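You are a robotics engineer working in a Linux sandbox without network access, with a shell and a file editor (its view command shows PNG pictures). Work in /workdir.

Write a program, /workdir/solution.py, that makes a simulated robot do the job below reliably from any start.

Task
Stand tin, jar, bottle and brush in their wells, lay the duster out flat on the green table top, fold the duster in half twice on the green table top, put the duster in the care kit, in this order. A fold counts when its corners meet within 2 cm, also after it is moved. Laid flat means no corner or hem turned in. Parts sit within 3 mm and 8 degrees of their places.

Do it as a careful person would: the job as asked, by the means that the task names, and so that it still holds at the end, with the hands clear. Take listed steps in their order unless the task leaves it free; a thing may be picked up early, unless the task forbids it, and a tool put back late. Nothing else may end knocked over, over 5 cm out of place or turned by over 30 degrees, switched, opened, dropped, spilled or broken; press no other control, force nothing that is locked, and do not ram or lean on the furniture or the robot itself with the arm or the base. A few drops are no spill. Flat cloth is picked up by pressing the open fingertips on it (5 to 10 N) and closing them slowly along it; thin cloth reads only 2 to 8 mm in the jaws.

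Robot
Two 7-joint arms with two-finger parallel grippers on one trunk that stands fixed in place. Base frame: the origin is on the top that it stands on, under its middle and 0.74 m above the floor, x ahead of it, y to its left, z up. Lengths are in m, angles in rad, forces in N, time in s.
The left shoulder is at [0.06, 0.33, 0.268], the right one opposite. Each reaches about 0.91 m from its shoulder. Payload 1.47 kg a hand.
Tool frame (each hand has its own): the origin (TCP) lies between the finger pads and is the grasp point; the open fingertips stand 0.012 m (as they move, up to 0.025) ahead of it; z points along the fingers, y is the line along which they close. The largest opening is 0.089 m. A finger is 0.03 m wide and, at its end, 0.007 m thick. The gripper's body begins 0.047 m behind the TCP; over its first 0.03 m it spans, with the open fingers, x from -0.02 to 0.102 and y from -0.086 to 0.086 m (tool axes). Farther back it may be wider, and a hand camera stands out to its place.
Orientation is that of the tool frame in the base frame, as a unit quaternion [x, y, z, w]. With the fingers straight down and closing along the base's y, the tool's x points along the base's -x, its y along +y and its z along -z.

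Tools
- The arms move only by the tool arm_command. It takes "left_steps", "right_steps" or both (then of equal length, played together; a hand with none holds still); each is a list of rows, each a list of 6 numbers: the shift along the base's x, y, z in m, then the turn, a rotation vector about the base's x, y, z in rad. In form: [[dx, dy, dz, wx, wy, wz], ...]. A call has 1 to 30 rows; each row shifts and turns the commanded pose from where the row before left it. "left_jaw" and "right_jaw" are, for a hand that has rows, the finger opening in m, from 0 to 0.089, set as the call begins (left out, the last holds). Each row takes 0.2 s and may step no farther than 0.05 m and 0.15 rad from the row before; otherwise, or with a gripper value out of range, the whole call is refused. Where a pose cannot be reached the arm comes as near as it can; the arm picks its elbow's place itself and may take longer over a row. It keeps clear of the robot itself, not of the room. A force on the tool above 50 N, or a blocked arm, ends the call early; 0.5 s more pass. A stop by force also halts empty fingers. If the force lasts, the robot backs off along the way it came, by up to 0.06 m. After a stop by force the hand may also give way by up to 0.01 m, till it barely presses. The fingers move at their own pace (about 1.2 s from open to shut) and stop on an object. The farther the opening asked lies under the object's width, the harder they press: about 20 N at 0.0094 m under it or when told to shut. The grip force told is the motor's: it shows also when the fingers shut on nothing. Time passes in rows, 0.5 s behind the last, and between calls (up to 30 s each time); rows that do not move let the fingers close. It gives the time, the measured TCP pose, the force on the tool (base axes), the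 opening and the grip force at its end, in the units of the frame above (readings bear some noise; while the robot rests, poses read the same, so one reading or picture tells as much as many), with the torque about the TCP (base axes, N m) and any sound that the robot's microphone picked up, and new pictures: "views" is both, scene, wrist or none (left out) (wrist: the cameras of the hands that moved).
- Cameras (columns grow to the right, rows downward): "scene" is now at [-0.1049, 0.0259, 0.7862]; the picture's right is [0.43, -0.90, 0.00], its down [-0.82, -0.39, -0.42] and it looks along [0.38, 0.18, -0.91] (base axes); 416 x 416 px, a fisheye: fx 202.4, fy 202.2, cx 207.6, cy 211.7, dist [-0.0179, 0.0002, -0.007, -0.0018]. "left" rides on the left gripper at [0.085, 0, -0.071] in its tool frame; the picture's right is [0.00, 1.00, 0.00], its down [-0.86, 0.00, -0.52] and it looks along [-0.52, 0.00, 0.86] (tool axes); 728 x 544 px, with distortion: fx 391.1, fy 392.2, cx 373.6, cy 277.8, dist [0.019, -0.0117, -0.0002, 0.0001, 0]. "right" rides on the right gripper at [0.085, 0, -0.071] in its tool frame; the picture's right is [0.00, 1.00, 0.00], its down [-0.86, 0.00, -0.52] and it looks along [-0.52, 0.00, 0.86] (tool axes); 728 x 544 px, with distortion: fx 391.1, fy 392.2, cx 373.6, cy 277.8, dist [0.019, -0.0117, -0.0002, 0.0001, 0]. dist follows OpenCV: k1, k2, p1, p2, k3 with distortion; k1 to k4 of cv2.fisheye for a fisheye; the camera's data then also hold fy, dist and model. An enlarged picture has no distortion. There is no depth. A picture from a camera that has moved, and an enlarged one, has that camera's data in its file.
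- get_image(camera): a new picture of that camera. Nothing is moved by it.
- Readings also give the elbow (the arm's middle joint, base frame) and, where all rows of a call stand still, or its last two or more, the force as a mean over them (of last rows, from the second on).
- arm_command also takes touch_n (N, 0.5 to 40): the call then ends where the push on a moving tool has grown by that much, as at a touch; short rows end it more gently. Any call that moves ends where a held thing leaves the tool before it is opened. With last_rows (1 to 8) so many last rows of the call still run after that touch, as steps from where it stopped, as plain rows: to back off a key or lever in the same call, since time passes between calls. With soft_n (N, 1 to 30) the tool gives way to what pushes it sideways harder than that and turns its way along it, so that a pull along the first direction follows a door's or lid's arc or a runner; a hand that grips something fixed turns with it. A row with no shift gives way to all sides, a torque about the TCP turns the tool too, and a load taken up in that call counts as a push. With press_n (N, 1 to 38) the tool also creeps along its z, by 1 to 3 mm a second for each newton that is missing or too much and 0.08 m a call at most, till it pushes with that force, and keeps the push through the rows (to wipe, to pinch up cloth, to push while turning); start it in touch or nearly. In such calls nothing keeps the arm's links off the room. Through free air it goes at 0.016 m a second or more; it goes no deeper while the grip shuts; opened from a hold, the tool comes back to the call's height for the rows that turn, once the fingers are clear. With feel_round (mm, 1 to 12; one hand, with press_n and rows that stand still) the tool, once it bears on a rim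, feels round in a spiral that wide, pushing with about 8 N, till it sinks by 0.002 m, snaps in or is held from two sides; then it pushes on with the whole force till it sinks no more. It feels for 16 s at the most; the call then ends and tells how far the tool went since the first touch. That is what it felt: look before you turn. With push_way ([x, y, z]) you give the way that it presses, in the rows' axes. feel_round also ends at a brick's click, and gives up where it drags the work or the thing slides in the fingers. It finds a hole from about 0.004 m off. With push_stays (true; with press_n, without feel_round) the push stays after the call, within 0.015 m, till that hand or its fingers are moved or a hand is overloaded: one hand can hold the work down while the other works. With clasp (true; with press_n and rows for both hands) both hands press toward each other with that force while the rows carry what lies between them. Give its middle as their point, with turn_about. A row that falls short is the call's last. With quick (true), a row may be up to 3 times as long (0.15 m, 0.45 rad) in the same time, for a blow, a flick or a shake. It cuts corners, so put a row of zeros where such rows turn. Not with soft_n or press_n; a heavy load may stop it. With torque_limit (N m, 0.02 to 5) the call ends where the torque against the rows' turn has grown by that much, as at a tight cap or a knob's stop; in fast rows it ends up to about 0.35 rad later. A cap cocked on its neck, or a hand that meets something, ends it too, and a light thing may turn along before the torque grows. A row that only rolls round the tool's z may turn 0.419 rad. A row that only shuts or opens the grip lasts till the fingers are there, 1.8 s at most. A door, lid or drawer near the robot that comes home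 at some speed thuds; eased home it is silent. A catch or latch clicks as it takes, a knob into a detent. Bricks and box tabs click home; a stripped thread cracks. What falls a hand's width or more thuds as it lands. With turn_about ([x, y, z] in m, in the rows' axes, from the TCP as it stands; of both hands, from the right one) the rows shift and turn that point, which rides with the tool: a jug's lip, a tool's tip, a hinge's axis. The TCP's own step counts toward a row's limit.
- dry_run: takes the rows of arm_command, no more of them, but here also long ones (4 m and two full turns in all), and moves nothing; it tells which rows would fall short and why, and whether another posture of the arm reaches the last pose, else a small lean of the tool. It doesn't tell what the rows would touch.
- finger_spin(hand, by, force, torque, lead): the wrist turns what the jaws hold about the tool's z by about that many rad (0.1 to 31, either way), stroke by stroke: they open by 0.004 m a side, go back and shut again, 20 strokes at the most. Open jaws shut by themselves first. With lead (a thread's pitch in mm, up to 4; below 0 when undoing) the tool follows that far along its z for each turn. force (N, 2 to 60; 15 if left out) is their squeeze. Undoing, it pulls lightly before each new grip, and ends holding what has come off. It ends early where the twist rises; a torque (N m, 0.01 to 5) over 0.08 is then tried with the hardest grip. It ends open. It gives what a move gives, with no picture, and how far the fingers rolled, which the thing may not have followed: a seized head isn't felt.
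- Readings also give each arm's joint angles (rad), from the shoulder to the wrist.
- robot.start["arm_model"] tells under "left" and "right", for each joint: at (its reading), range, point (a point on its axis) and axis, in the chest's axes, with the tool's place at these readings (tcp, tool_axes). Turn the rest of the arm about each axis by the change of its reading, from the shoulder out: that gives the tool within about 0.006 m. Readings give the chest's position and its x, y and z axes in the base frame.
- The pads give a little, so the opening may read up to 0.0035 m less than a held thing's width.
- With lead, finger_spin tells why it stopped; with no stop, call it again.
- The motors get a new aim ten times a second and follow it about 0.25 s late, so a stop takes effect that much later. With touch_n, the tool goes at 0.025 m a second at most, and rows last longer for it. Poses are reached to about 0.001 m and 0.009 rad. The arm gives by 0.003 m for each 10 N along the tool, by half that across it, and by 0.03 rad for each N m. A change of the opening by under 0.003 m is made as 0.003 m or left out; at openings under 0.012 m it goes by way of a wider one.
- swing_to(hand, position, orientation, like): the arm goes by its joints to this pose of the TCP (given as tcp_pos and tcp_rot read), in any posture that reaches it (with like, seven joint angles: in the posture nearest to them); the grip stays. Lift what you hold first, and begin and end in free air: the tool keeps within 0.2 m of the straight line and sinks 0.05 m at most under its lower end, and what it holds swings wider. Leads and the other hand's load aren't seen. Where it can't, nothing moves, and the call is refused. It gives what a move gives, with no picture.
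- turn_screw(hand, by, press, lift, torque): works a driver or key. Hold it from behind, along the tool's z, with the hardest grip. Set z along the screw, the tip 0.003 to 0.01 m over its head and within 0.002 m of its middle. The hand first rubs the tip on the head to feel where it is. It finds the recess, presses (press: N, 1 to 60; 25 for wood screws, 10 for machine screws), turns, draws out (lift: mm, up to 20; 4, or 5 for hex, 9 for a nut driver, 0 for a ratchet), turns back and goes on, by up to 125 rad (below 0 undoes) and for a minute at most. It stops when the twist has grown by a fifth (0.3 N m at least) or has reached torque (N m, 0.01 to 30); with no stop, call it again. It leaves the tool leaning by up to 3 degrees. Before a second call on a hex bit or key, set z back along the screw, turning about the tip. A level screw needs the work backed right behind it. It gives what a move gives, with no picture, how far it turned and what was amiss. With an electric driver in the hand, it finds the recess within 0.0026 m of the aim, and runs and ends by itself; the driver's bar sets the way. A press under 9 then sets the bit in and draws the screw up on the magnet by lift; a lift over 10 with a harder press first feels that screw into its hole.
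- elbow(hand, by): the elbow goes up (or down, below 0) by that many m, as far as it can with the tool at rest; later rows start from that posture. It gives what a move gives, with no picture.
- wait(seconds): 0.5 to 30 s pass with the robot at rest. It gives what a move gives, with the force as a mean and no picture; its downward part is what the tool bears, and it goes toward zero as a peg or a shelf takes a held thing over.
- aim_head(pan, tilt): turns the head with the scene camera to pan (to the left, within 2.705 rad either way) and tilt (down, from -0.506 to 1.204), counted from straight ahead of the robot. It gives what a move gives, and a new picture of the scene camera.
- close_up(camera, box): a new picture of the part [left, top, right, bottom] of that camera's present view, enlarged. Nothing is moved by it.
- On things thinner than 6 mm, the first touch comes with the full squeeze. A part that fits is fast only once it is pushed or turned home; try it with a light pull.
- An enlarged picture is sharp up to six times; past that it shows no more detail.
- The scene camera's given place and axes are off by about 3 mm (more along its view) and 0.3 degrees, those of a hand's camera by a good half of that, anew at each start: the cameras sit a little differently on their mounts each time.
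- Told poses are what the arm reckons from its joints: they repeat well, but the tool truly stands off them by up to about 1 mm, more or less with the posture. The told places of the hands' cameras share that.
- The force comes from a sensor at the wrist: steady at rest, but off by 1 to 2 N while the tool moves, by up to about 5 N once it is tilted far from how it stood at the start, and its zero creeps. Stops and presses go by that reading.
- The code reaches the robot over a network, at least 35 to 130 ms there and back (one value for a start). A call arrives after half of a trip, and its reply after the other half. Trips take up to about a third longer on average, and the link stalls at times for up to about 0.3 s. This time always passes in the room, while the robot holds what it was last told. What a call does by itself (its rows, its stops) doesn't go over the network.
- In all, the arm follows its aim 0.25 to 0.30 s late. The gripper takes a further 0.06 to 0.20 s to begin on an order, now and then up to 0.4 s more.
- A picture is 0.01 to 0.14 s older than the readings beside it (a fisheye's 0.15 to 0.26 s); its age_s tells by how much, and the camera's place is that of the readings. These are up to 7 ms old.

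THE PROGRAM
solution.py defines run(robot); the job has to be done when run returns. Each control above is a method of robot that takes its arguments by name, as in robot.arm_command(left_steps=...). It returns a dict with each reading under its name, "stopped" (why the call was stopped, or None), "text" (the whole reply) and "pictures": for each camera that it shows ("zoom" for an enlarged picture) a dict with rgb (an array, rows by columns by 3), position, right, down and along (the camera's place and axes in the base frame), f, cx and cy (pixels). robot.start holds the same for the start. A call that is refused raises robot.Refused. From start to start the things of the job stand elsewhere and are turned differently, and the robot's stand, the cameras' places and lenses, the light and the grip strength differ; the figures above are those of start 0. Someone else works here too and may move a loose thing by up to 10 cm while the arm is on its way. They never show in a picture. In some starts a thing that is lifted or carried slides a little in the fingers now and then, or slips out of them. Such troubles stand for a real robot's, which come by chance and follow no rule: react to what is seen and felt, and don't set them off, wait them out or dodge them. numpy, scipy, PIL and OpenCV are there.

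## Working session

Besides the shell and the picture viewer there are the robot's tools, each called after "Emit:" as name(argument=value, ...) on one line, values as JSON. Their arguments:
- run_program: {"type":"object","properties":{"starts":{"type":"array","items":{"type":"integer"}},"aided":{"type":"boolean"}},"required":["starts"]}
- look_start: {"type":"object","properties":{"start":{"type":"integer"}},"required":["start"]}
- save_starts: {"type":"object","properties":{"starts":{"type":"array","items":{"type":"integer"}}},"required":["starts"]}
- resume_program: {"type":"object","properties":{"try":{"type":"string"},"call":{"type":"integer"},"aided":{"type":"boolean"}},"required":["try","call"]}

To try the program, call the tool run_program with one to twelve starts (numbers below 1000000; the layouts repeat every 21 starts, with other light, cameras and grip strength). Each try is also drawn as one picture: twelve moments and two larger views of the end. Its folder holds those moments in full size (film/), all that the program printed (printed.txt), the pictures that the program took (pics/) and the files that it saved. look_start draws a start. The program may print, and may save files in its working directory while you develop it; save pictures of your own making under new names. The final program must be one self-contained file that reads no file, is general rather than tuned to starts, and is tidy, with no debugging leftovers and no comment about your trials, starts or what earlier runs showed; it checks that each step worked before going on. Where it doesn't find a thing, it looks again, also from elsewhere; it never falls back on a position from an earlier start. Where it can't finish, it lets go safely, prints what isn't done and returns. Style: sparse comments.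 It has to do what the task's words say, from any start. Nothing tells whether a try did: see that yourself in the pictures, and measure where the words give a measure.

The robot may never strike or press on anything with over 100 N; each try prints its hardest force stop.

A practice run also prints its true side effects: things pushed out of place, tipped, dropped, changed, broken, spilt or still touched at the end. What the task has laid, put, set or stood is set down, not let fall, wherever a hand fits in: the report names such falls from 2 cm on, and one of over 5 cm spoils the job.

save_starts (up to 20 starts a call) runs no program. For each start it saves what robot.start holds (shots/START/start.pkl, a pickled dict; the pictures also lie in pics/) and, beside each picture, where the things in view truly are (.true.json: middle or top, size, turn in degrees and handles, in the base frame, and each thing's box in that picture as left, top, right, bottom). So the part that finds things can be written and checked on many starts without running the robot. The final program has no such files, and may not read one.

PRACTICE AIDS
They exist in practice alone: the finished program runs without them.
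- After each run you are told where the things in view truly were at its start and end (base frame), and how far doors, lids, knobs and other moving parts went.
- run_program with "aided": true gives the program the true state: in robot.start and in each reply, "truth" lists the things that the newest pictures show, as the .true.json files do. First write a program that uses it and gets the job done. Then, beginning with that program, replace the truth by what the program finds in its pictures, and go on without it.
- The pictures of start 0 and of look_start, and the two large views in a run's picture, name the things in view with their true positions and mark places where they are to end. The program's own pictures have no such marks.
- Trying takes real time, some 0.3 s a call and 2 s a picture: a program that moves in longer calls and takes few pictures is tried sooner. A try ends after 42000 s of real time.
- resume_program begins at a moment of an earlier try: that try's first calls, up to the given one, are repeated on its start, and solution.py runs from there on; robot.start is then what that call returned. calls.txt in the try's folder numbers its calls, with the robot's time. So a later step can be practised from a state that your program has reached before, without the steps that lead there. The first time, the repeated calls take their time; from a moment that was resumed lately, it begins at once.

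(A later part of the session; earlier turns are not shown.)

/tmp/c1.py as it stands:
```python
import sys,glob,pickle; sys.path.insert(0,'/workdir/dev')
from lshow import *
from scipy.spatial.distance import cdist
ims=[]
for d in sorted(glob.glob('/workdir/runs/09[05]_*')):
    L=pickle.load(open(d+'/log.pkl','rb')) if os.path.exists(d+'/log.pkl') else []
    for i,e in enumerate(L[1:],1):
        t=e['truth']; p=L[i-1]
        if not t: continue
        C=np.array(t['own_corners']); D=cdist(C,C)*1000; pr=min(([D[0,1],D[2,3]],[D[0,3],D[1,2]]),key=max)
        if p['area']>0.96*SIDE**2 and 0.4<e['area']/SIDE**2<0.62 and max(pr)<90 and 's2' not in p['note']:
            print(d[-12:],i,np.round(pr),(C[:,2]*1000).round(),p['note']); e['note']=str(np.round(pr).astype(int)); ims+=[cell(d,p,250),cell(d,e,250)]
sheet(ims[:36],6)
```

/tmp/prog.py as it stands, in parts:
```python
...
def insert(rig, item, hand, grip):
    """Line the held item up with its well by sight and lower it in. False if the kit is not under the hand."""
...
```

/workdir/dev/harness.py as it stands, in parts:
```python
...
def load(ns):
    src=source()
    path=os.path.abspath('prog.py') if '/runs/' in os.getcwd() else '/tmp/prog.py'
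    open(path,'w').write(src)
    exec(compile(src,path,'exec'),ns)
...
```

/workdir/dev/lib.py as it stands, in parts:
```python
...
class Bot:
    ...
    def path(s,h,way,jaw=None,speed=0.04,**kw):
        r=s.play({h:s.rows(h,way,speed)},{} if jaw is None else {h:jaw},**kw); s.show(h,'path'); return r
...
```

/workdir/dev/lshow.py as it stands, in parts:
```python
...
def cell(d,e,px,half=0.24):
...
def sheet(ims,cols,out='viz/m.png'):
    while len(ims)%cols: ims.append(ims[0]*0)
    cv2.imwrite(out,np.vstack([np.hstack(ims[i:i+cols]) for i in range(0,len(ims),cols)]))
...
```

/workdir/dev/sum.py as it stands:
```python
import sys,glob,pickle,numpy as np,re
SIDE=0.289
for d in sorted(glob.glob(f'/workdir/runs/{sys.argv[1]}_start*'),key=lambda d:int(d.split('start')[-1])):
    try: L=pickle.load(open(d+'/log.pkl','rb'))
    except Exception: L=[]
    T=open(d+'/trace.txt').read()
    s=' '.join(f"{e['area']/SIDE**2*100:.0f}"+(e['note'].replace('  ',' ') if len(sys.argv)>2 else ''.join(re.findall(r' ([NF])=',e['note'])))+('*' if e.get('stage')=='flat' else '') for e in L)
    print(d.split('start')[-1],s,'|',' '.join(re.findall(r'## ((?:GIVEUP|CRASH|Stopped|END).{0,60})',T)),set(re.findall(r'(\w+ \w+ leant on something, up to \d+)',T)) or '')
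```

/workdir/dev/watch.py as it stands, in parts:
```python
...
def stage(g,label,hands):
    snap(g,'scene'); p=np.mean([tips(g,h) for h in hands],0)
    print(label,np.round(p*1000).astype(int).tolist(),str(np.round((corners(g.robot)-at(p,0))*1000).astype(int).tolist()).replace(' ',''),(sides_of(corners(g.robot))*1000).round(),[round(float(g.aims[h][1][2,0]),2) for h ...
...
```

Emit:
run_program(starts=[148,149,152,153,154,156,161,162,163,165,166,167], aided=true)

```text
start 148: the program ran to its end; ended at 1673 s after 853 calls; force stops 0; side effects: none; picture: runs/124_start148/film.png
truly, at the start (base frame, m): care kit middle [0.402, -0.195, 0.015], turned 93.0 degrees; horsehair brush middle [0.241, -0.336, 0.018], turned 10.0 degrees; balm tin middle [0.185, -0.089, 0.014], turned 56.0 degrees; wax jar middle [0.176, -0.27, 0.021], turned 160.0 degrees; lotion bottle middle [0.192, -0.184, 0.042], turned -40.0 degrees; duster middle [0.291, 0.143, 0.018], its own corners [[0.34, 0.034, 0.001], [0.328, 0.132, 0.005], [0.19, 0.223, 0.001], [0.312, 0.133, 0.045]], 19% lying open; green table top top [0.2, 0.062, 0.0], turned 0.0 degrees; care kit top [0.399, -0.145, 0.005], turned 93.0 degrees
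truly, at the end (base frame, m): care kit middle [0.402, -0.195, 0.015], turned 93.0 degrees; horsehair brush middle [0.406, -0.294, 0.03], turned -177.0 degrees; balm tin middle [0.469, -0.278, 0.026], turned 35.0 degrees; wax jar middle [0.343, -0.275, 0.033], turned 120.0 degrees; lotion bottle middle [0.343, -0.322, 0.054], turned -175.0 degrees; duster middle [0.33, 0.131, 0.011], its own corners [[0.176, 0.143, 0.001], [0.344, 0.086, 0.001], [0.512, 0.125, 0.006], [0.298, 0.161, 0.001]], 35% lying open; green table top top [0.2, 0.062, 0.0], turned 0.0 degrees; care kit top [0.399, -0.145, 0.005], turned 93.0 degrees

start 149: the program ran to its end; ended at 917 s after 453 calls; force stops 0; side effects: none; picture: runs/124_start149/film.png
truly, at the start (base frame, m): care kit middle [0.446, -0.211, 0.015], turned 89.0 degrees; horsehair brush middle [0.196, -0.072, 0.018], turned -155.0 degrees; balm tin middle [0.058, -0.196, 0.014], turned 173.0 degrees; wax jar middle [0.232, -0.367, 0.021], turned 79.0 degrees; lotion bottle middle [0.296, -0.381, 0.042], turned 95.0 degrees; duster middle [0.375, 0.19, 0.02], its own corners [[0.407, 0.06, 0.001], [0.388, 0.19, 0.001], [0.276, 0.295, 0.001], [0.43, 0.174, 0.021]], 20% lying open; green table top top [0.25, 0.012, 0.0], turned 0.0 degrees; care kit top [0.447, -0.161, 0.005], turned 89.0 degrees
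truly, at the end (base frame, m): care kit middle [0.446, -0.211, 0.015], turned 89.0 degrees; horsehair brush middle [0.443, -0.309, 0.03], turned 179.0 degrees; balm tin middle [0.506, -0.299, 0.026], turned 116.0 degrees; wax jar middle [0.38, -0.286, 0.033], turned 55.0 degrees; lotion bottle middle [0.377, -0.331, 0.054], turned -164.0 degrees; duster middle [0.472, -0.155, 0.013], its own corners [[0.519, -0.234, 0.016], [0.525, -0.225, 0.006], [0.515, -0.241, 0.006], [0.523, -0.226, 0.013]], 23% lying open; green table top top [0.25, 0.012, 0.0], turned 0.0 degrees; care kit top [0.447, -0.16, 0.005], turned 89.0 degrees

start 152: the program ran to its end; ended at 1669 s after 798 calls; force stops 0; side effects: none; picture: runs/124_start152/film.png
truly, at the start (base frame, m): care kit middle [0.451, -0.152, 0.015], turned 96.0 degrees; horsehair brush middle [0.203, -0.195, 0.018], turned -158.0 degrees; balm tin middle [0.214, 0.024, 0.014], turned 112.0 degrees; wax jar middle [0.287, -0.357, 0.021], turned 123.0 degrees; lotion bottle middle [0.178, -0.054, 0.042], turned 41.0 degrees; duster middle [0.343, 0.28, 0.02], its own corners [[0.384, 0.165, 0.001], [0.379, 0.273, 0.003], [0.252, 0.386, 0.001], [0.374, 0.253, 0.051]], 19% lying open; green table top top [0.25, 0.062, 0.0], turned 0.0 degrees; care kit top [0.446, -0.101, 0.005], turned 96.0 degrees
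truly, at the end (base frame, m): care kit middle [0.451, -0.152, 0.015], turned 96.0 degrees; horsehair brush middle [0.46, -0.25, 0.03], turned 6.0 degrees; balm tin middle [0.521, -0.231, 0.026], turned 52.0 degrees; wax jar middle [0.396, -0.234, 0.033], turned 136.0 degrees; lotion bottle middle [0.399, -0.28, 0.054], turned 70.0 degrees; duster middle [0.303, 0.158, 0.01], its own corners [[0.475, 0.202, 0.013], [0.325, 0.159, 0.001], [0.191, 0.17, 0.005], [0.303, 0.186, 0.002]], 31% lying open; green table top top [0.25, 0.062, 0.0], turned 0.0 degrees; care kit top [0.446, -0.101, 0.005], turned 96.0 degrees

start 153: the program ran to its end; ended at 2005 s after 1055 calls; force stops 0; side effects: none; picture: runs/124_start153/film.png
truly, at the start (base frame, m): care kit middle [0.456, -0.225, 0.015], turned 89.0 degrees; horsehair brush middle [0.184, -0.28, 0.018], turned 67.0 degrees; balm tin middle [0.246, -0.132, 0.014], turned -161.0 degrees; wax jar middle [0.295, -0.269, 0.021], turned 119.0 degrees; lotion bottle middle [0.254, -0.371, 0.042], turned 13.0 degrees; duster middle [0.367, 0.181, 0.023], its own corners [[0.392, 0.05, 0.013], [0.418, 0.18, 0.001], [0.263, 0.256, 0.001], [0.412, 0.156, 0.023]], 18% lying open; green table top top [0.25, 0.012, 0.0], turned 0.0 degrees; care kit top [0.457, -0.174, 0.005], turned 89.0 degrees
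truly, at the end (base frame, m): care kit middle [0.456, -0.225, 0.015], turned 89.0 degrees; horsehair brush middle [0.453, -0.323, 0.03], turned 179.0 degrees; balm tin middle [0.516, -0.312, 0.026], turned 151.0 degrees; wax jar middle [0.391, -0.3, 0.033], turned 120.0 degrees; lotion bottle middle [0.388, -0.347, 0.054], turned -49.0 degrees; duster middle [0.388, 0.13, 0.004], its own corners [[0.33, -0.025, 0.01], [0.33, -0.01, 0.012], [0.332, 0.265, 0.019], [0.312, 0.266, 0.001]], 50% lying open; green table top top [0.25, 0.012, 0.0], turned 0.0 degrees; care kit top [0.457, -0.174, 0.005], turned 89.0 degrees

start 154: the program ran to its end; ended at 1793 s after 879 calls; force stops 0; side effects: none; picture: runs/124_start154/film.png
truly, at the start (base frame, m): care kit middle [0.455, -0.215, 0.015], turned -99.0 degrees; horsehair brush middle [0.191, -0.169, 0.018], turned 9.0 degrees; balm tin middle [0.25, -0.307, 0.014], turned -55.0 degrees; wax jar middle [0.326, -0.424, 0.021], turned 68.0 degrees; lotion bottle middle [0.281, -0.176, 0.042], turned 54.0 degrees; duster middle [0.354, 0.2, 0.016], its own corners [[0.398, 0.084, 0.002], [0.412, 0.186, 0.003], [0.272, 0.303, 0.001], [0.31, 0.17, 0.001]], 28% lying open; green table top top [0.25, 0.012, 0.0], turned 0.0 degrees; care kit top [0.447, -0.265, 0.005], turned -99.0 degrees
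truly, at the end (base frame, m): care kit middle [0.455, -0.216, 0.015], turned -99.0 degrees; horsehair brush middle [0.47, -0.119, 0.03], turned 171.0 degrees; balm tin middle [0.407, -0.121, 0.026], turned -104.0 degrees; wax jar middle [0.53, -0.15, 0.033], turned 121.0 degrees; lotion bottle middle [0.514, -0.103, 0.047], turned 88.0 degrees; duster middle [0.403, 0.097, 0.004], its own corners [[0.346, 0.021, 0.022], [0.349, 0.05, 0.01], [0.335, 0.032, 0.01], [0.337, 0.027, 0.011]], 26% lying open; green table top top [0.25, 0.012, 0.0], turned 0.0 degrees; care kit top [0.447, -0.266, 0.005], turned -99.0 degrees

start 156: the program ran to its end; ended at 2043 s after 1026 calls; force stops 0; side effects: none; picture: runs/124_start156/film.png
truly, at the start (base frame, m): care kit middle [0.459, -0.22, 0.015], turned 85.0 degrees; horsehair brush middle [0.244, -0.139, 0.018], turned 141.0 degrees; balm tin middle [0.231, -0.262, 0.014], turned -51.0 degrees; wax jar middle [0.23, -0.387, 0.021], turned 27.0 degrees; lotion bottle middle [0.12, -0.235, 0.042], turned 163.0 degrees; duster middle [0.337, 0.186, 0.02], its own corners [[0.361, 0.076, 0.002], [0.349, 0.174, 0.001], [0.234, 0.254, 0.001], [0.389, 0.157, 0.019]], 18% lying open; green table top top [0.25, 0.012, 0.0], turned 0.0 degrees; care kit top [0.463, -0.17, 0.005], turned 85.0 degrees
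truly, at the end (base frame, m): care kit middle [0.459, -0.22, 0.015], turned 85.0 degrees; horsehair brush middle [0.449, -0.318, 0.03], turned 175.0 degrees; balm tin middle [0.513, -0.312, 0.026], turned 6.0 degrees; wax jar middle [0.389, -0.29, 0.033], turned 41.0 degrees; lotion bottle middle [0.382, -0.336, 0.054], turned 145.0 degrees; duster middle [0.495, -0.176, 0.014], its own corners [[0.549, -0.241, 0.006], [0.553, -0.232, 0.006], [0.551, -0.248, 0.006], [0.529, -0.253, 0.008]], 20% lying open; green table top top [0.25, 0.012, 0.0], turned 0.0 degrees; care kit top [0.463, -0.17, 0.005], turned 85.0 degrees

start 161: the program ran to its end; ended at 1912 s after 931 calls; force stops 0; side effects: none; picture: runs/124_start161/film.png
truly, at the start (base frame, m): care kit middle [0.435, -0.212, 0.015], turned 91.0 degrees; horsehair brush middle [0.19, -0.388, 0.018], turned -165.0 degrees; balm tin middle [0.16, -0.226, 0.014], turned -104.0 degrees; wax jar middle [0.247, -0.213, 0.021], turned -155.0 degrees; lotion bottle middle [0.183, -0.063, 0.042], turned 6.0 degrees; duster middle [0.306, 0.128, 0.019], its own corners [[0.357, 0.024, 0.001], [0.313, 0.124, 0.001], [0.197, 0.202, 0.001], [0.363, 0.125, 0.011]], 20% lying open; green table top top [0.25, 0.012, 0.0], turned 0.0 degrees; care kit top [0.433, -0.161, 0.005], turned 91.0 degrees
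truly, at the end (base frame, m): care kit middle [0.441, -0.209, 0.015], turned 90.0 degrees; horsehair brush middle [0.44, -0.307, 0.03], turned 179.0 degrees; balm tin middle [0.502, -0.295, 0.026], turned -169.0 degrees; wax jar middle [0.377, -0.284, 0.033], turned 173.0 degrees; lotion bottle middle [0.375, -0.33, 0.054], turned -133.0 degrees; duster middle [0.468, -0.168, 0.012], its own corners [[0.53, -0.194, 0.024], [0.528, -0.18, 0.019], [0.535, -0.232, 0.015], [0.53, -0.212, 0.015]], 22% lying open; green table top top [0.25, 0.012, 0.0], turned 0.0 degrees; care kit top [0.441, -0.158, 0.005], turned 90.0 degrees

start 162: the program ran to its end; ended at 1775 s after 914 calls; force stops 0; side effects: none; picture: runs/124_start162/film.png
truly, at the start (base frame, m): care kit middle [0.455, -0.209, 0.015], turned 94.0 degrees; horsehair brush middle [0.102, -0.126, 0.018], turned 158.0 degrees; balm tin middle [0.241, -0.061, 0.014], turned 33.0 degrees; wax jar middle [0.287, -0.323, 0.021], turned 18.0 degrees; lotion bottle middle [0.32, 0.023, 0.042], turned 74.0 degrees; duster middle [0.377, 0.273, 0.019], its own corners [[0.44, 0.18, 0.001], [0.4, 0.276, 0.001], [0.257, 0.327, 0.001], [0.434, 0.281, 0.014]], 20% lying open; green table top top [0.25, 0.062, 0.0], turned 0.0 degrees; care kit top [0.451, -0.159, 0.005], turned 94.0 degrees
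truly, at the end (base frame, m): care kit middle [0.456, -0.209, 0.015], turned 94.0 degrees; horsehair brush middle [0.462, -0.307, 0.03], turned 5.0 degrees; balm tin middle [0.524, -0.291, 0.026], turned -20.0 degrees; wax jar middle [0.398, -0.291, 0.033], turned 20.0 degrees; lotion bottle middle [0.4, -0.337, 0.054], turned -65.0 degrees; duster middle [0.41, 0.124, 0.004], its own corners [[0.342, 0.275, 0.001], [0.352, 0.261, 0.011], [0.337, -0.006, 0.005], [0.328, -0.013, 0.001]], 50% lying open; green table top top [0.25, 0.062, 0.0], turned 0.0 degrees; care kit top [0.452, -0.159, 0.005], turned 94.0 degrees

start 163: the program ran to its end; ended at 1377 s after 683 calls; force stops 0; side effects: none; picture: runs/124_start163/film.png
truly, at the start (base frame, m): care kit middle [0.451, -0.192, 0.015], turned 84.0 degrees; horsehair brush middle [0.165, -0.037, 0.018], turned 119.0 degrees; balm tin middle [0.278, -0.083, 0.014], turned 81.0 degrees; wax jar middle [0.24, -0.405, 0.021], turned -126.0 degrees; lotion bottle middle [0.278, -0.332, 0.042], turned -31.0 degrees; duster middle [0.397, 0.154, 0.02], its own corners [[0.402, 0.036, 0.005], [0.391, 0.132, 0.001], [0.311, 0.21, 0.005], [0.424, 0.094, 0.047]], 21% lying open; green table top top [0.25, 0.012, 0.0], turned 0.0 degrees; care kit top [0.457, -0.142, 0.005], turned 84.0 degrees
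truly, at the end (base frame, m): care kit middle [0.451, -0.192, 0.015], turned 84.0 degrees; horsehair brush middle [0.439, -0.29, 0.03], turned 174.0 degrees; balm tin middle [0.504, -0.285, 0.026], turned 27.0 degrees; wax jar middle [0.38, -0.261, 0.033], turned -92.0 degrees; lotion bottle middle [0.373, -0.307, 0.054], turned 56.0 degrees; duster middle [0.477, -0.142, 0.011], its own corners [[0.537, -0.221, 0.01], [0.534, -0.203, 0.019], [0.523, -0.214, 0.019], [0.534, -0.21, 0.011]], 25% lying open; green table top top [0.25, 0.012, 0.0], turned 0.0 degrees; care kit top [0.457, -0.142, 0.005], turned 84.0 degrees

start 165: the program ran to its end; ended at 1706 s after 839 calls; force stops 0; side effects: none; picture: runs/124_start165/film.png
truly, at the start (base frame, m): care kit middle [0.469, -0.193, 0.015], turned 93.0 degrees; horsehair brush middle [0.145, -0.204, 0.018], turned 128.0 degrees; balm tin middle [0.3, 0.002, 0.014], turned -175.0 degrees; wax jar middle [0.29, -0.12, 0.021], turned 0.0 degrees; lotion bottle middle [0.232, -0.288, 0.042], turned 171.0 degrees; duster middle [0.361, 0.215, 0.019], its own corners [[0.406, 0.109, 0.001], [0.37, 0.203, 0.001], [0.263, 0.298, 0.001], [0.387, 0.195, 0.035]], 20% lying open; green table top top [0.25, 0.012, 0.0], turned 0.0 degrees; care kit top [0.466, -0.142, 0.005], turned 93.0 degrees
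truly, at the end (base frame, m): care kit middle [0.469, -0.192, 0.015], turned 93.0 degrees; horsehair brush middle [0.473, -0.291, 0.03], turned -177.0 degrees; balm tin middle [0.535, -0.276, 0.026], turned 134.0 degrees; wax jar middle [0.409, -0.271, 0.033], turned -40.0 degrees; lotion bottle middle [0.409, -0.318, 0.054], turned 70.0 degrees; duster middle [0.423, 0.146, 0.012], its own corners [[0.28, 0.223, 0.001], [0.333, 0.164, 0.012], [0.545, 0.013, 0.016], [0.533, 0.266, 0.01]], 49% lying open; green table top top [0.25, 0.012, 0.0], turned 0.0 degrees; care kit top [0.466, -0.142, 0.005], turned 93.0 degrees

start 166: the program ran to its end; ended at 1580 s after 789 calls; force stops 0; side effects: none; picture: runs/124_start166/film.png
truly, at the start (base frame, m): care kit middle [0.36, -0.107, 0.015], turned 89.0 degrees; horsehair brush middle [0.258, -0.338, 0.018], turned -15.0 degrees; balm tin middle [0.168, -0.026, 0.014], turned -109.0 degrees; wax jar middle [0.357, -0.313, 0.021], turned 19.0 degrees; lotion bottle middle [0.049, -0.231, 0.042], turned 32.0 degrees; duster middle [0.296, 0.181, 0.02], its own corners [[0.314, 0.057, 0.003], [0.33, 0.171, 0.001], [0.196, 0.26, 0.001], [0.356, 0.162, 0.026]], 21% lying open; green table top top [0.2, 0.062, 0.0], turned 0.0 degrees; care kit top [0.361, -0.056, 0.005], turned 89.0 degrees
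truly, at the end (base frame, m): care kit middle [0.36, -0.107, 0.015], turned 89.0 degrees; horsehair brush middle [0.358, -0.205, 0.03], turned 179.0 degrees; balm tin middle [0.421, -0.194, 0.026], turned 145.0 degrees; wax jar middle [0.296, -0.182, 0.033], turned 32.0 degrees; lotion bottle middle [0.293, -0.227, 0.054], turned -25.0 degrees; duster middle [0.362, 0.207, 0.011], its own corners [[0.391, 0.2, 0.007], [0.264, 0.189, 0.001], [0.338, 0.231, 0.003], [0.512, 0.199, 0.007]], 33% lying open; green table top top [0.2, 0.062, 0.0], turned 0.0 degrees; care kit top [0.361, -0.056, 0.005], turned 89.0 degrees

start 167: the program ran to its end; ended at 1824 s after 922 calls; force stops 0; side effects: none; picture: runs/124_start167/film.png
truly, at the start (base frame, m): care kit middle [0.439, -0.25, 0.015], turned 90.0 degrees; horsehair brush middle [0.227, -0.175, 0.018], turned 78.0 degrees; balm tin middle [0.085, -0.199, 0.014], turned 5.0 degrees; wax jar middle [0.181, -0.094, 0.021], turned -176.0 degrees; duster middle [0.387, 0.139, 0.017], its own corners [[0.413, 0.011, 0.009], [0.415, 0.134, 0.001], [0.278, 0.179, 0.001], [0.46, 0.147, 0.001]], 25% lying open; green table top top [0.25, 0.012, 0.0], turned 0.0 degrees; care kit top [0.439, -0.2, 0.005], turned 90.0 degrees
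truly, at the end (base frame, m): care kit middle [0.439, -0.25, 0.015], turned 90.0 degrees; horsehair brush middle [0.437, -0.349, 0.03], turned 180.0 degrees; balm tin middle [0.501, -0.337, 0.026], turned -8.0 degrees; wax jar middle [0.374, -0.327, 0.033], turned 121.0 degrees; lotion bottle middle [0.372, -0.373, 0.054], turned 162.0 degrees; duster middle [0.4, 0.104, 0.004], its own corners [[0.334, 0.031, 0.025], [0.336, 0.032, 0.016], [0.329, 0.052, 0.001], [0.338, 0.062, 0.003]], 27% lying open; green table top top [0.25, 0.012, 0.0], turned 0.0 degrees; care kit top [0.439, -0.2, 0.005], turned 90.0 degrees
```

```bash
cd /workdir && python dev/sum.py 124
```

```text
148 20 27 40 30 38F 44N 64F 90 94 86 86F 91 101* 100 95 52 52F 47F 48F 33F 27 29F 46N 23 21 34F 42 28 36 | Stopped: time. Not done: the duster laid flat, folded twice and put END 5077 
149 21 29N 46F 81 85N 101* 96 52 51 50 27 27 27 22 | END 2261 
152 18 23 26 24 41F 41N 45F 50N 54F 88 99 99* 99 52 52F 49F 51F 44F 32 32F 33N 38 40F 34 28 32 | Stopped: time. Not done: the duster laid flat, folded twice and put END 5156 
153 16 26 35N 57F 38F 39N 46 33N 42F 62N 95 99 98 100 100 89N 92 94 99 102 102 98N 95 94 100 102 102 96N 87 86N 91 100 101* 100 98 95 52 | Stopped: time. Not done: the duster laid flat, folded twice and put END 4984 
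154 28N 35F 43F 32N 65N 42F 40N 54F 85N 90 100 99* 100 94 51 51F 50N 64F 94 98 99* 94 93 51 50 50 27 | Stopped: time. Not done: the duster laid flat, folded twice and put END 4777 {'left wrist leant on something, up to 9', 'left wrist leant on something, up to 16', 'left wrist leant on something, up to 23', 'left wrist leant on something, up to 19', 'left wrist leant on something, up to 17', 'right wrist leant on something, up to 19', 'left wrist leant on something, up to 27', 'left wrist leant on something, up to 22', 'left wrist leant on something, up to 7'}
156 17 27 32F 54N 60F 78 75N 95 98* 97 92 52 51F 49N 53F 56N 101 101 102* 99 53 52 27 27 10 21 10 18 19 18 20 17 18 | Stopped: time. Not done: the duster laid flat, folded twice and put END 5067 
161 21 40N 52F 57F 46N 86 89 94 86N 101* 98 95 52 48 27 27 27 25 24 23 20 18 20 18 19 19 20 21 20 21 20 17 18 21 20 20 | Stopped: time. Not done: the duster laid flat, folded twice and put END 5127 
162 20 28F 50N 79 70N 44F 79 90N 89 97* 98 91 52 51 28 28 46N 57F 90 98 83N 82 72N 54F 84 88N 94 98* 96 91 52 | Stopped: time. Not done: the duster laid flat, folded twice and put END 4425 {'upper arm leant on something, up to 17', 'upper arm leant on something, up to 13', 'right forearm leant on something, up to 46', 'upper arm leant on something, up to 22', 'right forearm leant on something, up to 31'}
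163 23 30N 31N 59F 81 72F 62N 31F 26 30N 43F 50N 94 89 101* 98 96 52 51 27 27 26 | END 4032 
165 19 25 34F 34N 32N 33F 39 28F 33N 54F 55N 79 77N 91 97 100* 101 97 49 48 26 25 22 22 18 32N 54F 51 | Stopped: time. Not done: the duster laid flat, folded twice and put END 5090 
166 21 20 26 28 27 33 42F 44 34F 49 28F 29 27 24 25 33 45F 48F 57 40 35F 45F 51 34 34 | Stopped: time. Not done: the duster laid flat, folded twice and put END 5043 
167 27 33F 35N 98 99* 100 95 52 52F 51N 43F 41F 27 30N 44F 66N 96 90 98* 95 92 52 52F 47N 65F 89 97 101* 99 96 51 49 51 28 | Stopped: time. Not done: the duster laid flat, folded twice and put END 4976 
```

```bash
cd /workdir && for d in runs/124_*; do echo == $d; grep -hE '^## .|^      > [^s]' $d/trace.txt | cut -c4-170 | grep -vE '^(look|pinched|lay |span|mount|took|depth|.*err |seated.*True|square_up|wipe_hem|check_wells|fold n|FLAT|flatten)' | sed 's/CHECK [a-z]* //' ; done
```

```text
== runs/124_start148
the tin slipped from the fingers
n= 511 excess [ 8. 19.] fill 1.04 False 2551
strip- 03:38/42[1,-38,-18] 12:20/20[-13,-15,0] top 0.019
the duster's corners do not meet
the arms cannot make that move
Stopped: time. Not done: the duster laid flat, folded twice and put in the kit; the last check of the wells.
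END 5077
== runs/124_start149
the tin is not between the fingers
n= 339 excess [ 5. 11.] fill 1.04 True 1631
strip+ 03:21/22[4,-21,-4] 12:14/14[-7,-12,0] top 0.013
n= 387 excess [ 9. 10.] fill 1.08 True 1886
packet+ 20/21 [[-1,1,11],[3,-6,1],[-10,6,1],[9,0,8]] top 0.028
pack n= 387
n= 446 excess [-5.  7.] fill 0.88 True 2253
tray+ 19/19 [[-2,-3,16],[4,6,6],[-6,-10,6],[2,5,13]] top 0.043
END 2261
== runs/124_start152
the tin is not where it was
the brush is not between the fingers
n= 490 excess [ 6. 17.] fill 1.05 False 2985
strip- 03:2/2[-1,2,0] 12:14/20[-13,-5,-14] top 0.017
the duster's corners do not meet
the arms cannot make that move
Stopped: time. Not done: the duster laid flat, folded twice and put in the kit; the last check of the wells.
END 5156
== runs/124_start153
the jar is not between the fingers
bend_back n= 533
bend_back n= 544
bend_back n= 675
bend_back n= 685
bend_back n= 807
bend_back n= 817
n= 1051 excess [ 6. 21.] fill 1.03 False 4980
strip- 01:15/15[0,-15,-2] 23:20/27[20,-1,18] top 0.027
the duster's corners do not meet
Stopped: time. Not done: the duster laid flat, folded twice and put in the kit; the last check of the wells.
END 4984
== runs/124_start154
the jar is not between the fingers
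   > left hand out of reach, approached as far as the arm can: row 4 (row 4: the arm would meet the other arm; short by 0.012 m and 0.0 rad)
   > left hand out of reach, approached as far as the arm can: row 2 (row 2: the arm would meet the other arm; short by 0.007 m and 0.0 rad)
   > the left wrist leant on something, up to 9 N
   > the left wrist leant on something, up to 7 N
   > the right wrist leant on something, up to 19 N
   > the left wrist leant on something, up to 22 N
   > the left wrist leant on something, up to 16 N
   > the left wrist leant on something, up to 23 N
   > the left wrist leant on something, up to 17 N
   > the left wrist leant on something, up to 19 N
   > the left wrist leant on something, up to 27 N
n= 546 excess [ 4. 15.] fill 1.05 False 3520
strip- 03:4/13[3,3,12] 12:19/20[16,10,6] top 0.016
the duster's corners do not meet
n= 825 excess [ 5. 12.] fill 1.04 True 4584
strip+ 01:22/23[-20,-10,-6] 23:7/7[6,4,1] top 0.019
n= 877 excess [ 6. 15.] fill 1.09 False 4774
packet- 29/32 [[4,-12,22],[7,18,10],[-7,-1,10],[-5,-6,11]] top 0.022
the duster's corners do not meet
Stopped: time. Not done: the duster laid flat, folded twice and put in the kit; the last check of the wells.
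END 4777
== runs/124_start156
the tin is not between the fingers
the tin slipped from the fingers
mend n= 31
the tin is not where it was
the tin is not where it was
mend n= 55
the tin is not where it was
the tin is not where it was
mend n= 79
the tin is not where it was
the tin is not where it was
mend n= 103
mend n= 148
mend n= 179
the bottle slipped from the fingers
mend n= 267
seated bottle False
seated bottle False
n= 619 excess [ 5. 15.] fill 1.06 False 2566
strip- 03:24/27[-21,-12,-11] 12:15/19[-14,6,-11] top 0.021
the duster's corners do not meet
bend_back n= 778
n= 823 excess [ 4. 12.] fill 1.03 True 3789
strip+ 01:6/11[4,-5,9] 23:17/19[-17,0,9] top 0.016
n= 859 excess [ 3. 13.] fill 1.07 True 3986
packet+ 25/26 [[-1,0,5],[-6,-4,1],[4,-10,1],[2,15,7]] top 0.026
pack n= 859
n= 903 excess [-76.   5.] fill 0.4 False 4246
tray- 21/24 [[0,-2,11],[1,-2,6],[10,4,6],[-11,1,18]] top 0.039
the duster does not lie folded in the tray
fetch n= 905
the arms cannot make that move
fetch n= 920
the arms cannot make that move
fetch n= 935
the arms cannot make that move
fetch n= 955
the arms cannot make that move
fetch n= 969
the arms cannot make that move
fetch n= 988
the arms cannot make that move
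fetch n= 1007
the arms cannot make that move
Stopped: time. Not done: the duster laid flat, folded twice and put in the kit; the last check of the wells.
END 5067
== runs/124_start161
the brush is not between the fingers
mend n= 116
n= 541 excess [ 4. 10.] fill 1.03 True 2328
strip+ 01:2/3[2,-1,2] 23:6/9[-5,-4,-7] top 0.017
n= 585 excess [ 6. 11.] fill 1.09 True 2551
packet+ 26/29 [[2,-10,5],[15,2,13],[-7,2,2],[-11,7,2]] top 0.018
pack n= 585
n= 643 excess [10. 13.] fill 0.95 True 2924
tray+ 32/32 [[5,7,11],[-4,19,14],[0,-13,14],[0,-13,17]] top 0.048
the duster does not lie folded in the tray
fetch n= 645
the arms cannot make that move
fetch n= 662
the arms cannot make that move
fetch n= 679
the arms cannot make that move
fetch n= 694
the arms cannot make that move
fetch n= 714
the arms cannot make that move
fetch n= 732
the arms cannot make that move
fetch n= 748
the arms cannot make that move
fetch n= 762
the arms cannot make that move
fetch n= 784
the arms cannot make that move
fetch n= 800
the arms cannot make that move
fetch n= 824
the arms cannot make that move
fetch n= 840
the arms cannot make that move
fetch n= 858
the arms cannot make that move
fetch n= 875
the arms cannot make that move
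fetch n= 893
the arms cannot make that move
fetch n= 910
the arms cannot make that move
Stopped: time. Not done: the duster laid flat, folded twice and put in the kit; the last check of the wells.
END 5127
== runs/124_start162
n= 477 excess [14. 11.] fill 1.08 True 2255
strip+ 03:3/3[3,0,0] 12:23/25[18,-15,10] top 0.018
n= 519 excess [14. 17.] fill 1.15 False 2461
packet- 29/29 [[6,-1,9],[-5,11,2],[-15,-6,1],[14,-5,5]] top 0.026
the duster's corners do not meet
   > the left upper arm leant on something, up to 17 N
   > the right forearm leant on something, up to 31 N
   > the right forearm leant on something, up to 46 N
   > the right forearm leant on something, up to 46 N
   > the left upper arm leant on something, up to 22 N
   > the left upper arm leant on something, up to 13 N
n= 910 excess [ 9. 15.] fill 1.07 False 4422
strip- 01:17/20[-10,14,-10] 23:11/12[9,7,4] top 0.017
the duster's corners do not meet
Stopped: time. Not done: the duster laid flat, folded twice and put in the kit; the last check of the wells.
END 4425
== runs/124_start163
the arms cannot make that move
n= 597 excess [ 4. 10.] fill 1.02 True 3503
strip+ 03:16/16[1,16,-2] 12:11/11[-11,1,-3] top 0.015
n= 637 excess [ 7. 10.] fill 1.06 True 3708
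packet+ 15/20 [[-8,-3,6],[7,0,19],[-1,5,12],[3,-2,7]] top 0.023
pack n= 637
n= 677 excess [ 0. 15.] fill 1.01 True 4025
tray+ 18/20 [[5,-9,10],[2,9,19],[-9,-2,19],[2,2,11]] top 0.034
END 4032
== runs/124_start165
n= 646 excess [3. 6.] fill 1.0 True 3836
strip+ 01:16/16[-14,-7,5] 23:5/6[-5,-1,-3] top 0.031
n= 684 excess [3. 9.] fill 1.04 True 4027
packet+ 16/16 [[3,-5,12],[-4,9,8],[-2,0,16],[3,-4,14]] top 0.025
pack n= 684
n= 722 excess [ 4. 21.] fill 0.89 False 4285
tray- 12/12 [[3,-2,20],[-5,-5,18],[4,3,21],[0,4,20]] top 0.042
the duster does not lie folded in the tray
fetch n= 724
Stopped: time. Not done: the duster laid flat, folded twice and put in the kit; the last check of the wells.
END 5090
== runs/124_start166
the brush is not between the fingers
mend n= 109
the duster slipped from the fingers
Stopped: time. Not done: the duster laid flat, folded twice and put in the kit; the last check of the wells.
END 5043
== runs/124_start167
n= 296 excess [ 6. 15.] fill 1.05 False 1315
strip- 03:4/4[2,3,0] 12:9/11[8,4,7] top 0.013
the duster's corners do not meet
n= 672 excess [ 5. 16.] fill 1.06 False 3848
strip- 03:15/15[-4,14,0] 12:23/29[-22,-5,-18] top 0.019
the duster's corners do not meet
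n= 865 excess [ 0. 14.] fill 1.01 True 4778
strip+ 03:30/31[-28,-11,-8] 12:5/6[-5,-2,3] top 0.025
n= 919 excess [ 6. 16.] fill 1.12 False 4973
packet- 31/38 [[0,-13,25],[2,-12,16],[-5,8,1],[4,18,3]] top 0.025
the duster's corners do not meet
Stopped: time. Not done: the duster laid flat, folded twice and put in the kit; the last check of the wells.
END 4976
```

```bash
cd /workdir && cat dev/lshow.py dev/wp.py; cat dev/c1.py
```

```text
"""lshow.py cols px run[:from:to]...: the logged looks as plan views"""
import sys,glob,os,pickle; sys.path.insert(0,'/workdir/dev')
from cshow import *
def cell(d,e,px,half=0.24):
    f=d+'/'+e['pic']; p,st,tag=harness.rec(f); v=View(p); rim=e['rim']
    c=(rim.min(0)+rim.max(0))/2; half=max(0.12,(rim.max(0)-rim.min(0)).max()/2+0.045); s=px/(2*half)
    G=plan_grid(c,half,0.5/s)[::-1,::-1]; im=v.pixels(p['rgb'][...,::-1].copy(),v.project(at(G,0.003))); im=cv2.resize(im,(px,px),interpolation=cv2.INTER_AREA)
    im=np.clip((im*v.gain[::-1]-40)*1.25,0,255).astype(np.uint8)
    uv=lambda q:(int(px/2-(q[1]-c[1])*s),int(px/2-(q[0]-c[0])*s))
    t=e['truth']
    if t:
        for i,q in enumerate(t['own_corners']): cv2.circle(im,uv(q),3,(255,255,0),1,cv2.LINE_AA); cv2.putText(im,str(i),(uv(q)[0]+3,uv(q)[1]+10),0,0.3,(255,255,0),1,cv2.LINE_AA)
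    for pt,inw,q in e['corners']:
        if q>0.3: cv2.putText(im,f'{min(q*10,9):.0f}',tuple(np.add(uv(pt-0.016*inw),(-3,3)).tolist()),0,0.33,(255,255,255),1,cv2.LINE_AA)
    for h,q in e['marks']: cv2.drawMarker(im,uv(q),(255,0,0) if h=='left' else (0,0,160),cv2.MARKER_CROSS,7,2)
    cv2.putText(im,f"{d.split('start')[-1]}#{e['n']} {e['area']/SIDE**2:.2f}/{t['lies_open'] if t else ''}",(2,10),0,0.35,(255,255,255),1,cv2.LINE_AA)
    cv2.putText(im,e['note'],(0,px-3),0,0.33,(255,255,255),1,cv2.LINE_AA)
    return im
def sheet(ims,cols,out='viz/m.png'):
    while len(ims)%cols: ims.append(ims[0]*0)
    cv2.imwrite(out,np.vstack([np.hstack(ims[i:i+cols]) for i in range(0,len(ims),cols)]))
if __name__=='__main__':
    ims=[]
    for a in sys.argv[3:]:
        name,*r=a.split(':'); sl=slice(*[int(x) if x else None for x in r]) if r else slice(None)
        for d in sorted(glob.glob('/workdir/runs/'+name+'*' if 'start' not in name else '/workdir/runs/'+name),key=lambda d:int(d.split('start')[-1])):
            if os.path.exists(d+'/log.pkl'): ims+=[cell(d,e,int(sys.argv[2])) for e in pickle.load(open(d+'/log.pkl','rb'))[sl]]
    sheet(ims,int(sys.argv[1]))
"""wp.py cols px run first: wrist pictures in order"""
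import sys,glob; sys.path.insert(0,'/workdir/dev')
from lshow import *
px=int(sys.argv[2]); fs=sorted(glob.glob(f'/workdir/runs/{sys.argv[3]}*/rec/*.png')); a=sys.argv[4:]
num=lambda f:int(f.split('/')[-1][:3])
fs=[f for f in fs if (num(f)>=int(a[0]) if len(a)==1 else str(num(f)) in a)]
ims=[]
for f in fs:
    im=cv2.resize(cv2.imread(f),(px,px*3//4),interpolation=cv2.INTER_AREA); cv2.putText(im,f.split('/')[-1][:5],(2,12),0,0.4,(255,255,255),1); ims.append(im)
sheet(ims,int(sys.argv[1]))
import sys; sys.path.insert(0,'/workdir/dev')
import harness,traceback,time; harness.load(globals()); exec(open('/workdir/dev/watch.py').read())
def st(g,label,*cams):
    snap(g,*(cams or ('scene',))); print(label,'n',g.robot.n,mm(corners(g.robot)),'tips',mm([tips(g,h) for h in HANDS]),mm([g.opening(h)*10 for h in HANDS]))
_t=Scoop.take
def _take(s):
    ok=_t(s); st(s.rig,f'took {s.hand} tilt {s.tilt} edge {s.rig.edge:.4f} {ok}'); return ok
Scoop.take=_take
_s=slip_out
def slip_out(g,hands):
    st(g,'down'); _s(g,hands); st(g,'off')
_c=convey
def convey(g,*stops,step=0.03):
    if len(stops[0])==2: return _c(g,*stops,step=step)
    for k in range(0,len(stops),2): _c(g,*stops[k:k+2],step=step); st(g,f'pack{k}','scene')
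def run(robot):
    robot,g=resumed(robot); g.berth=0.008; g.cloth=np.array([[0.45,0.12]])
    g.mounts={'left':np.array([1.1,-0.2,-5,-0.4,-1.2,-0.8])/1000,'right':np.array([0.6,-0.8,0.9,2,0,-0.1])/1000}
    try:
        overlook(g); o=overlook(g); side=np.median(o.widths()); print('side',side,g.edges,mm(o.frame()),mm(corners(robot)))
        persist(g,Piece(g,o,0.0),fold,side,True); o=seen(g,'F1',0.39)
        persist(g,Piece(g,o,-np.pi/2),fold,side,False); o=seen(g,'F2',0.32)
        persist(g,Piece(g,o,-np.pi/2),pack,side); o=seen(g,'tray',0.32); print(mm(local(corners(robot),g.kit)-TRAY),g.edges)
    except Exception: print('CRASH',traceback.format_exc()[-900:].replace('\n',' '))
```

```bash
cd /workdir && cat > dev/stg.py <<'E'
"""stg.py cols px run stage[+k]...: logged looks of these stages"""
import sys; sys.path.insert(0,'/workdir/dev')
from lshow import *
ims=[]
for d in sorted(glob.glob('/workdir/runs/'+sys.argv[3]+'*')):
    L=pickle.load(open(d+'/log.pkl','rb'))
    for i,e in enumerate(L):
        for a in sys.argv[4:]:
            name,k=(a.split(':')+['0'])[:2]
            if e.get('stage')==name and i+int(k)<len(L): ims.append(cell(d,L[i+int(k)],int(sys.argv[2])))
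sheet(ims,int(sys.argv[1]))
E
python dev/stg.py 4 400 124 strip
```

```text
(no output)
```

View /workdir/viz/m.png

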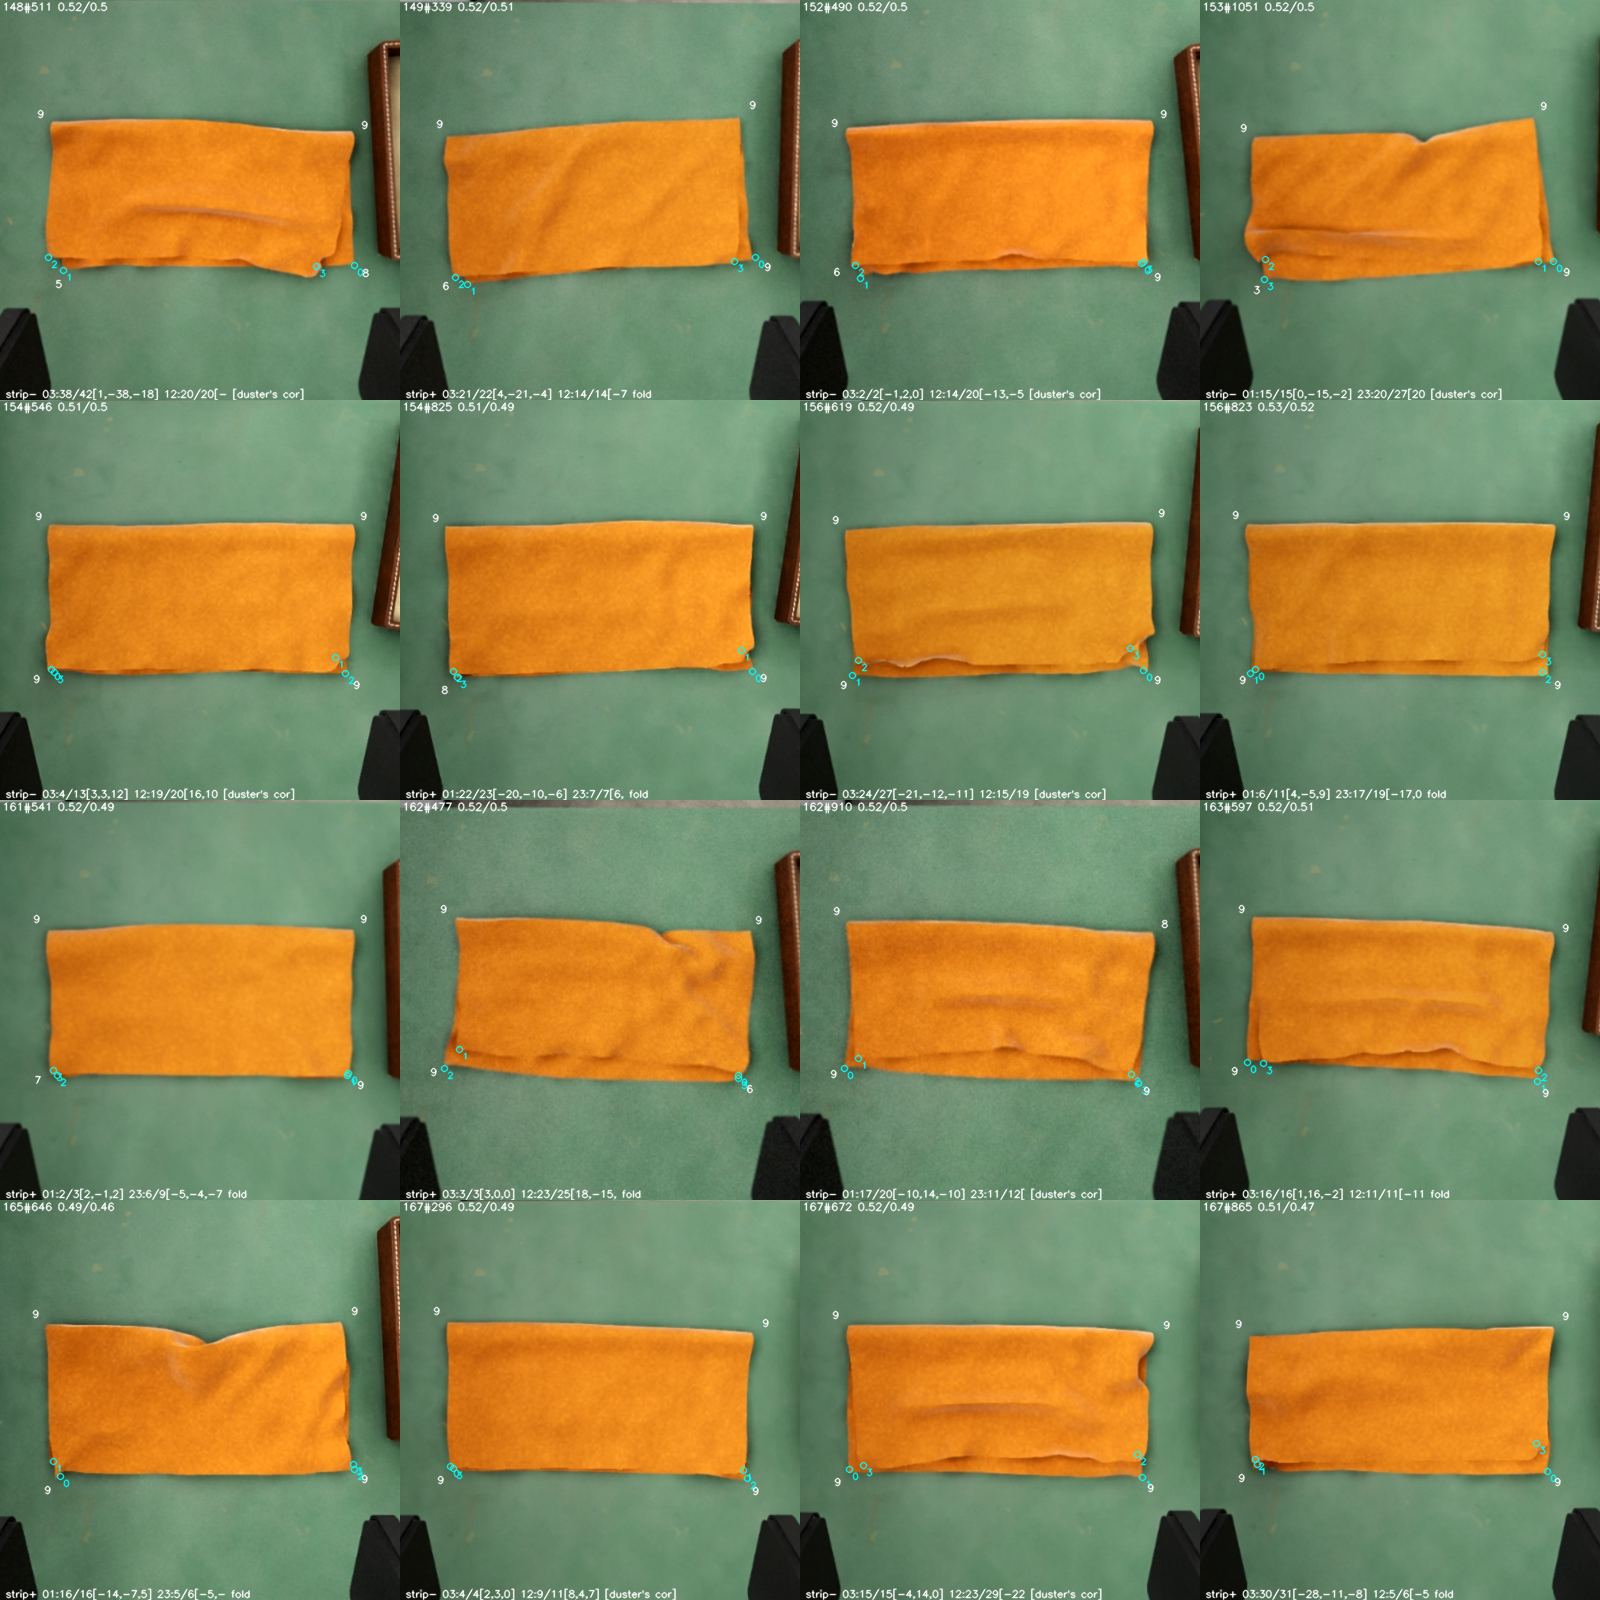

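```bash
cd /workdir && python dev/stg.py 4 400 124 strip:-1
```

```text
(no output)
```

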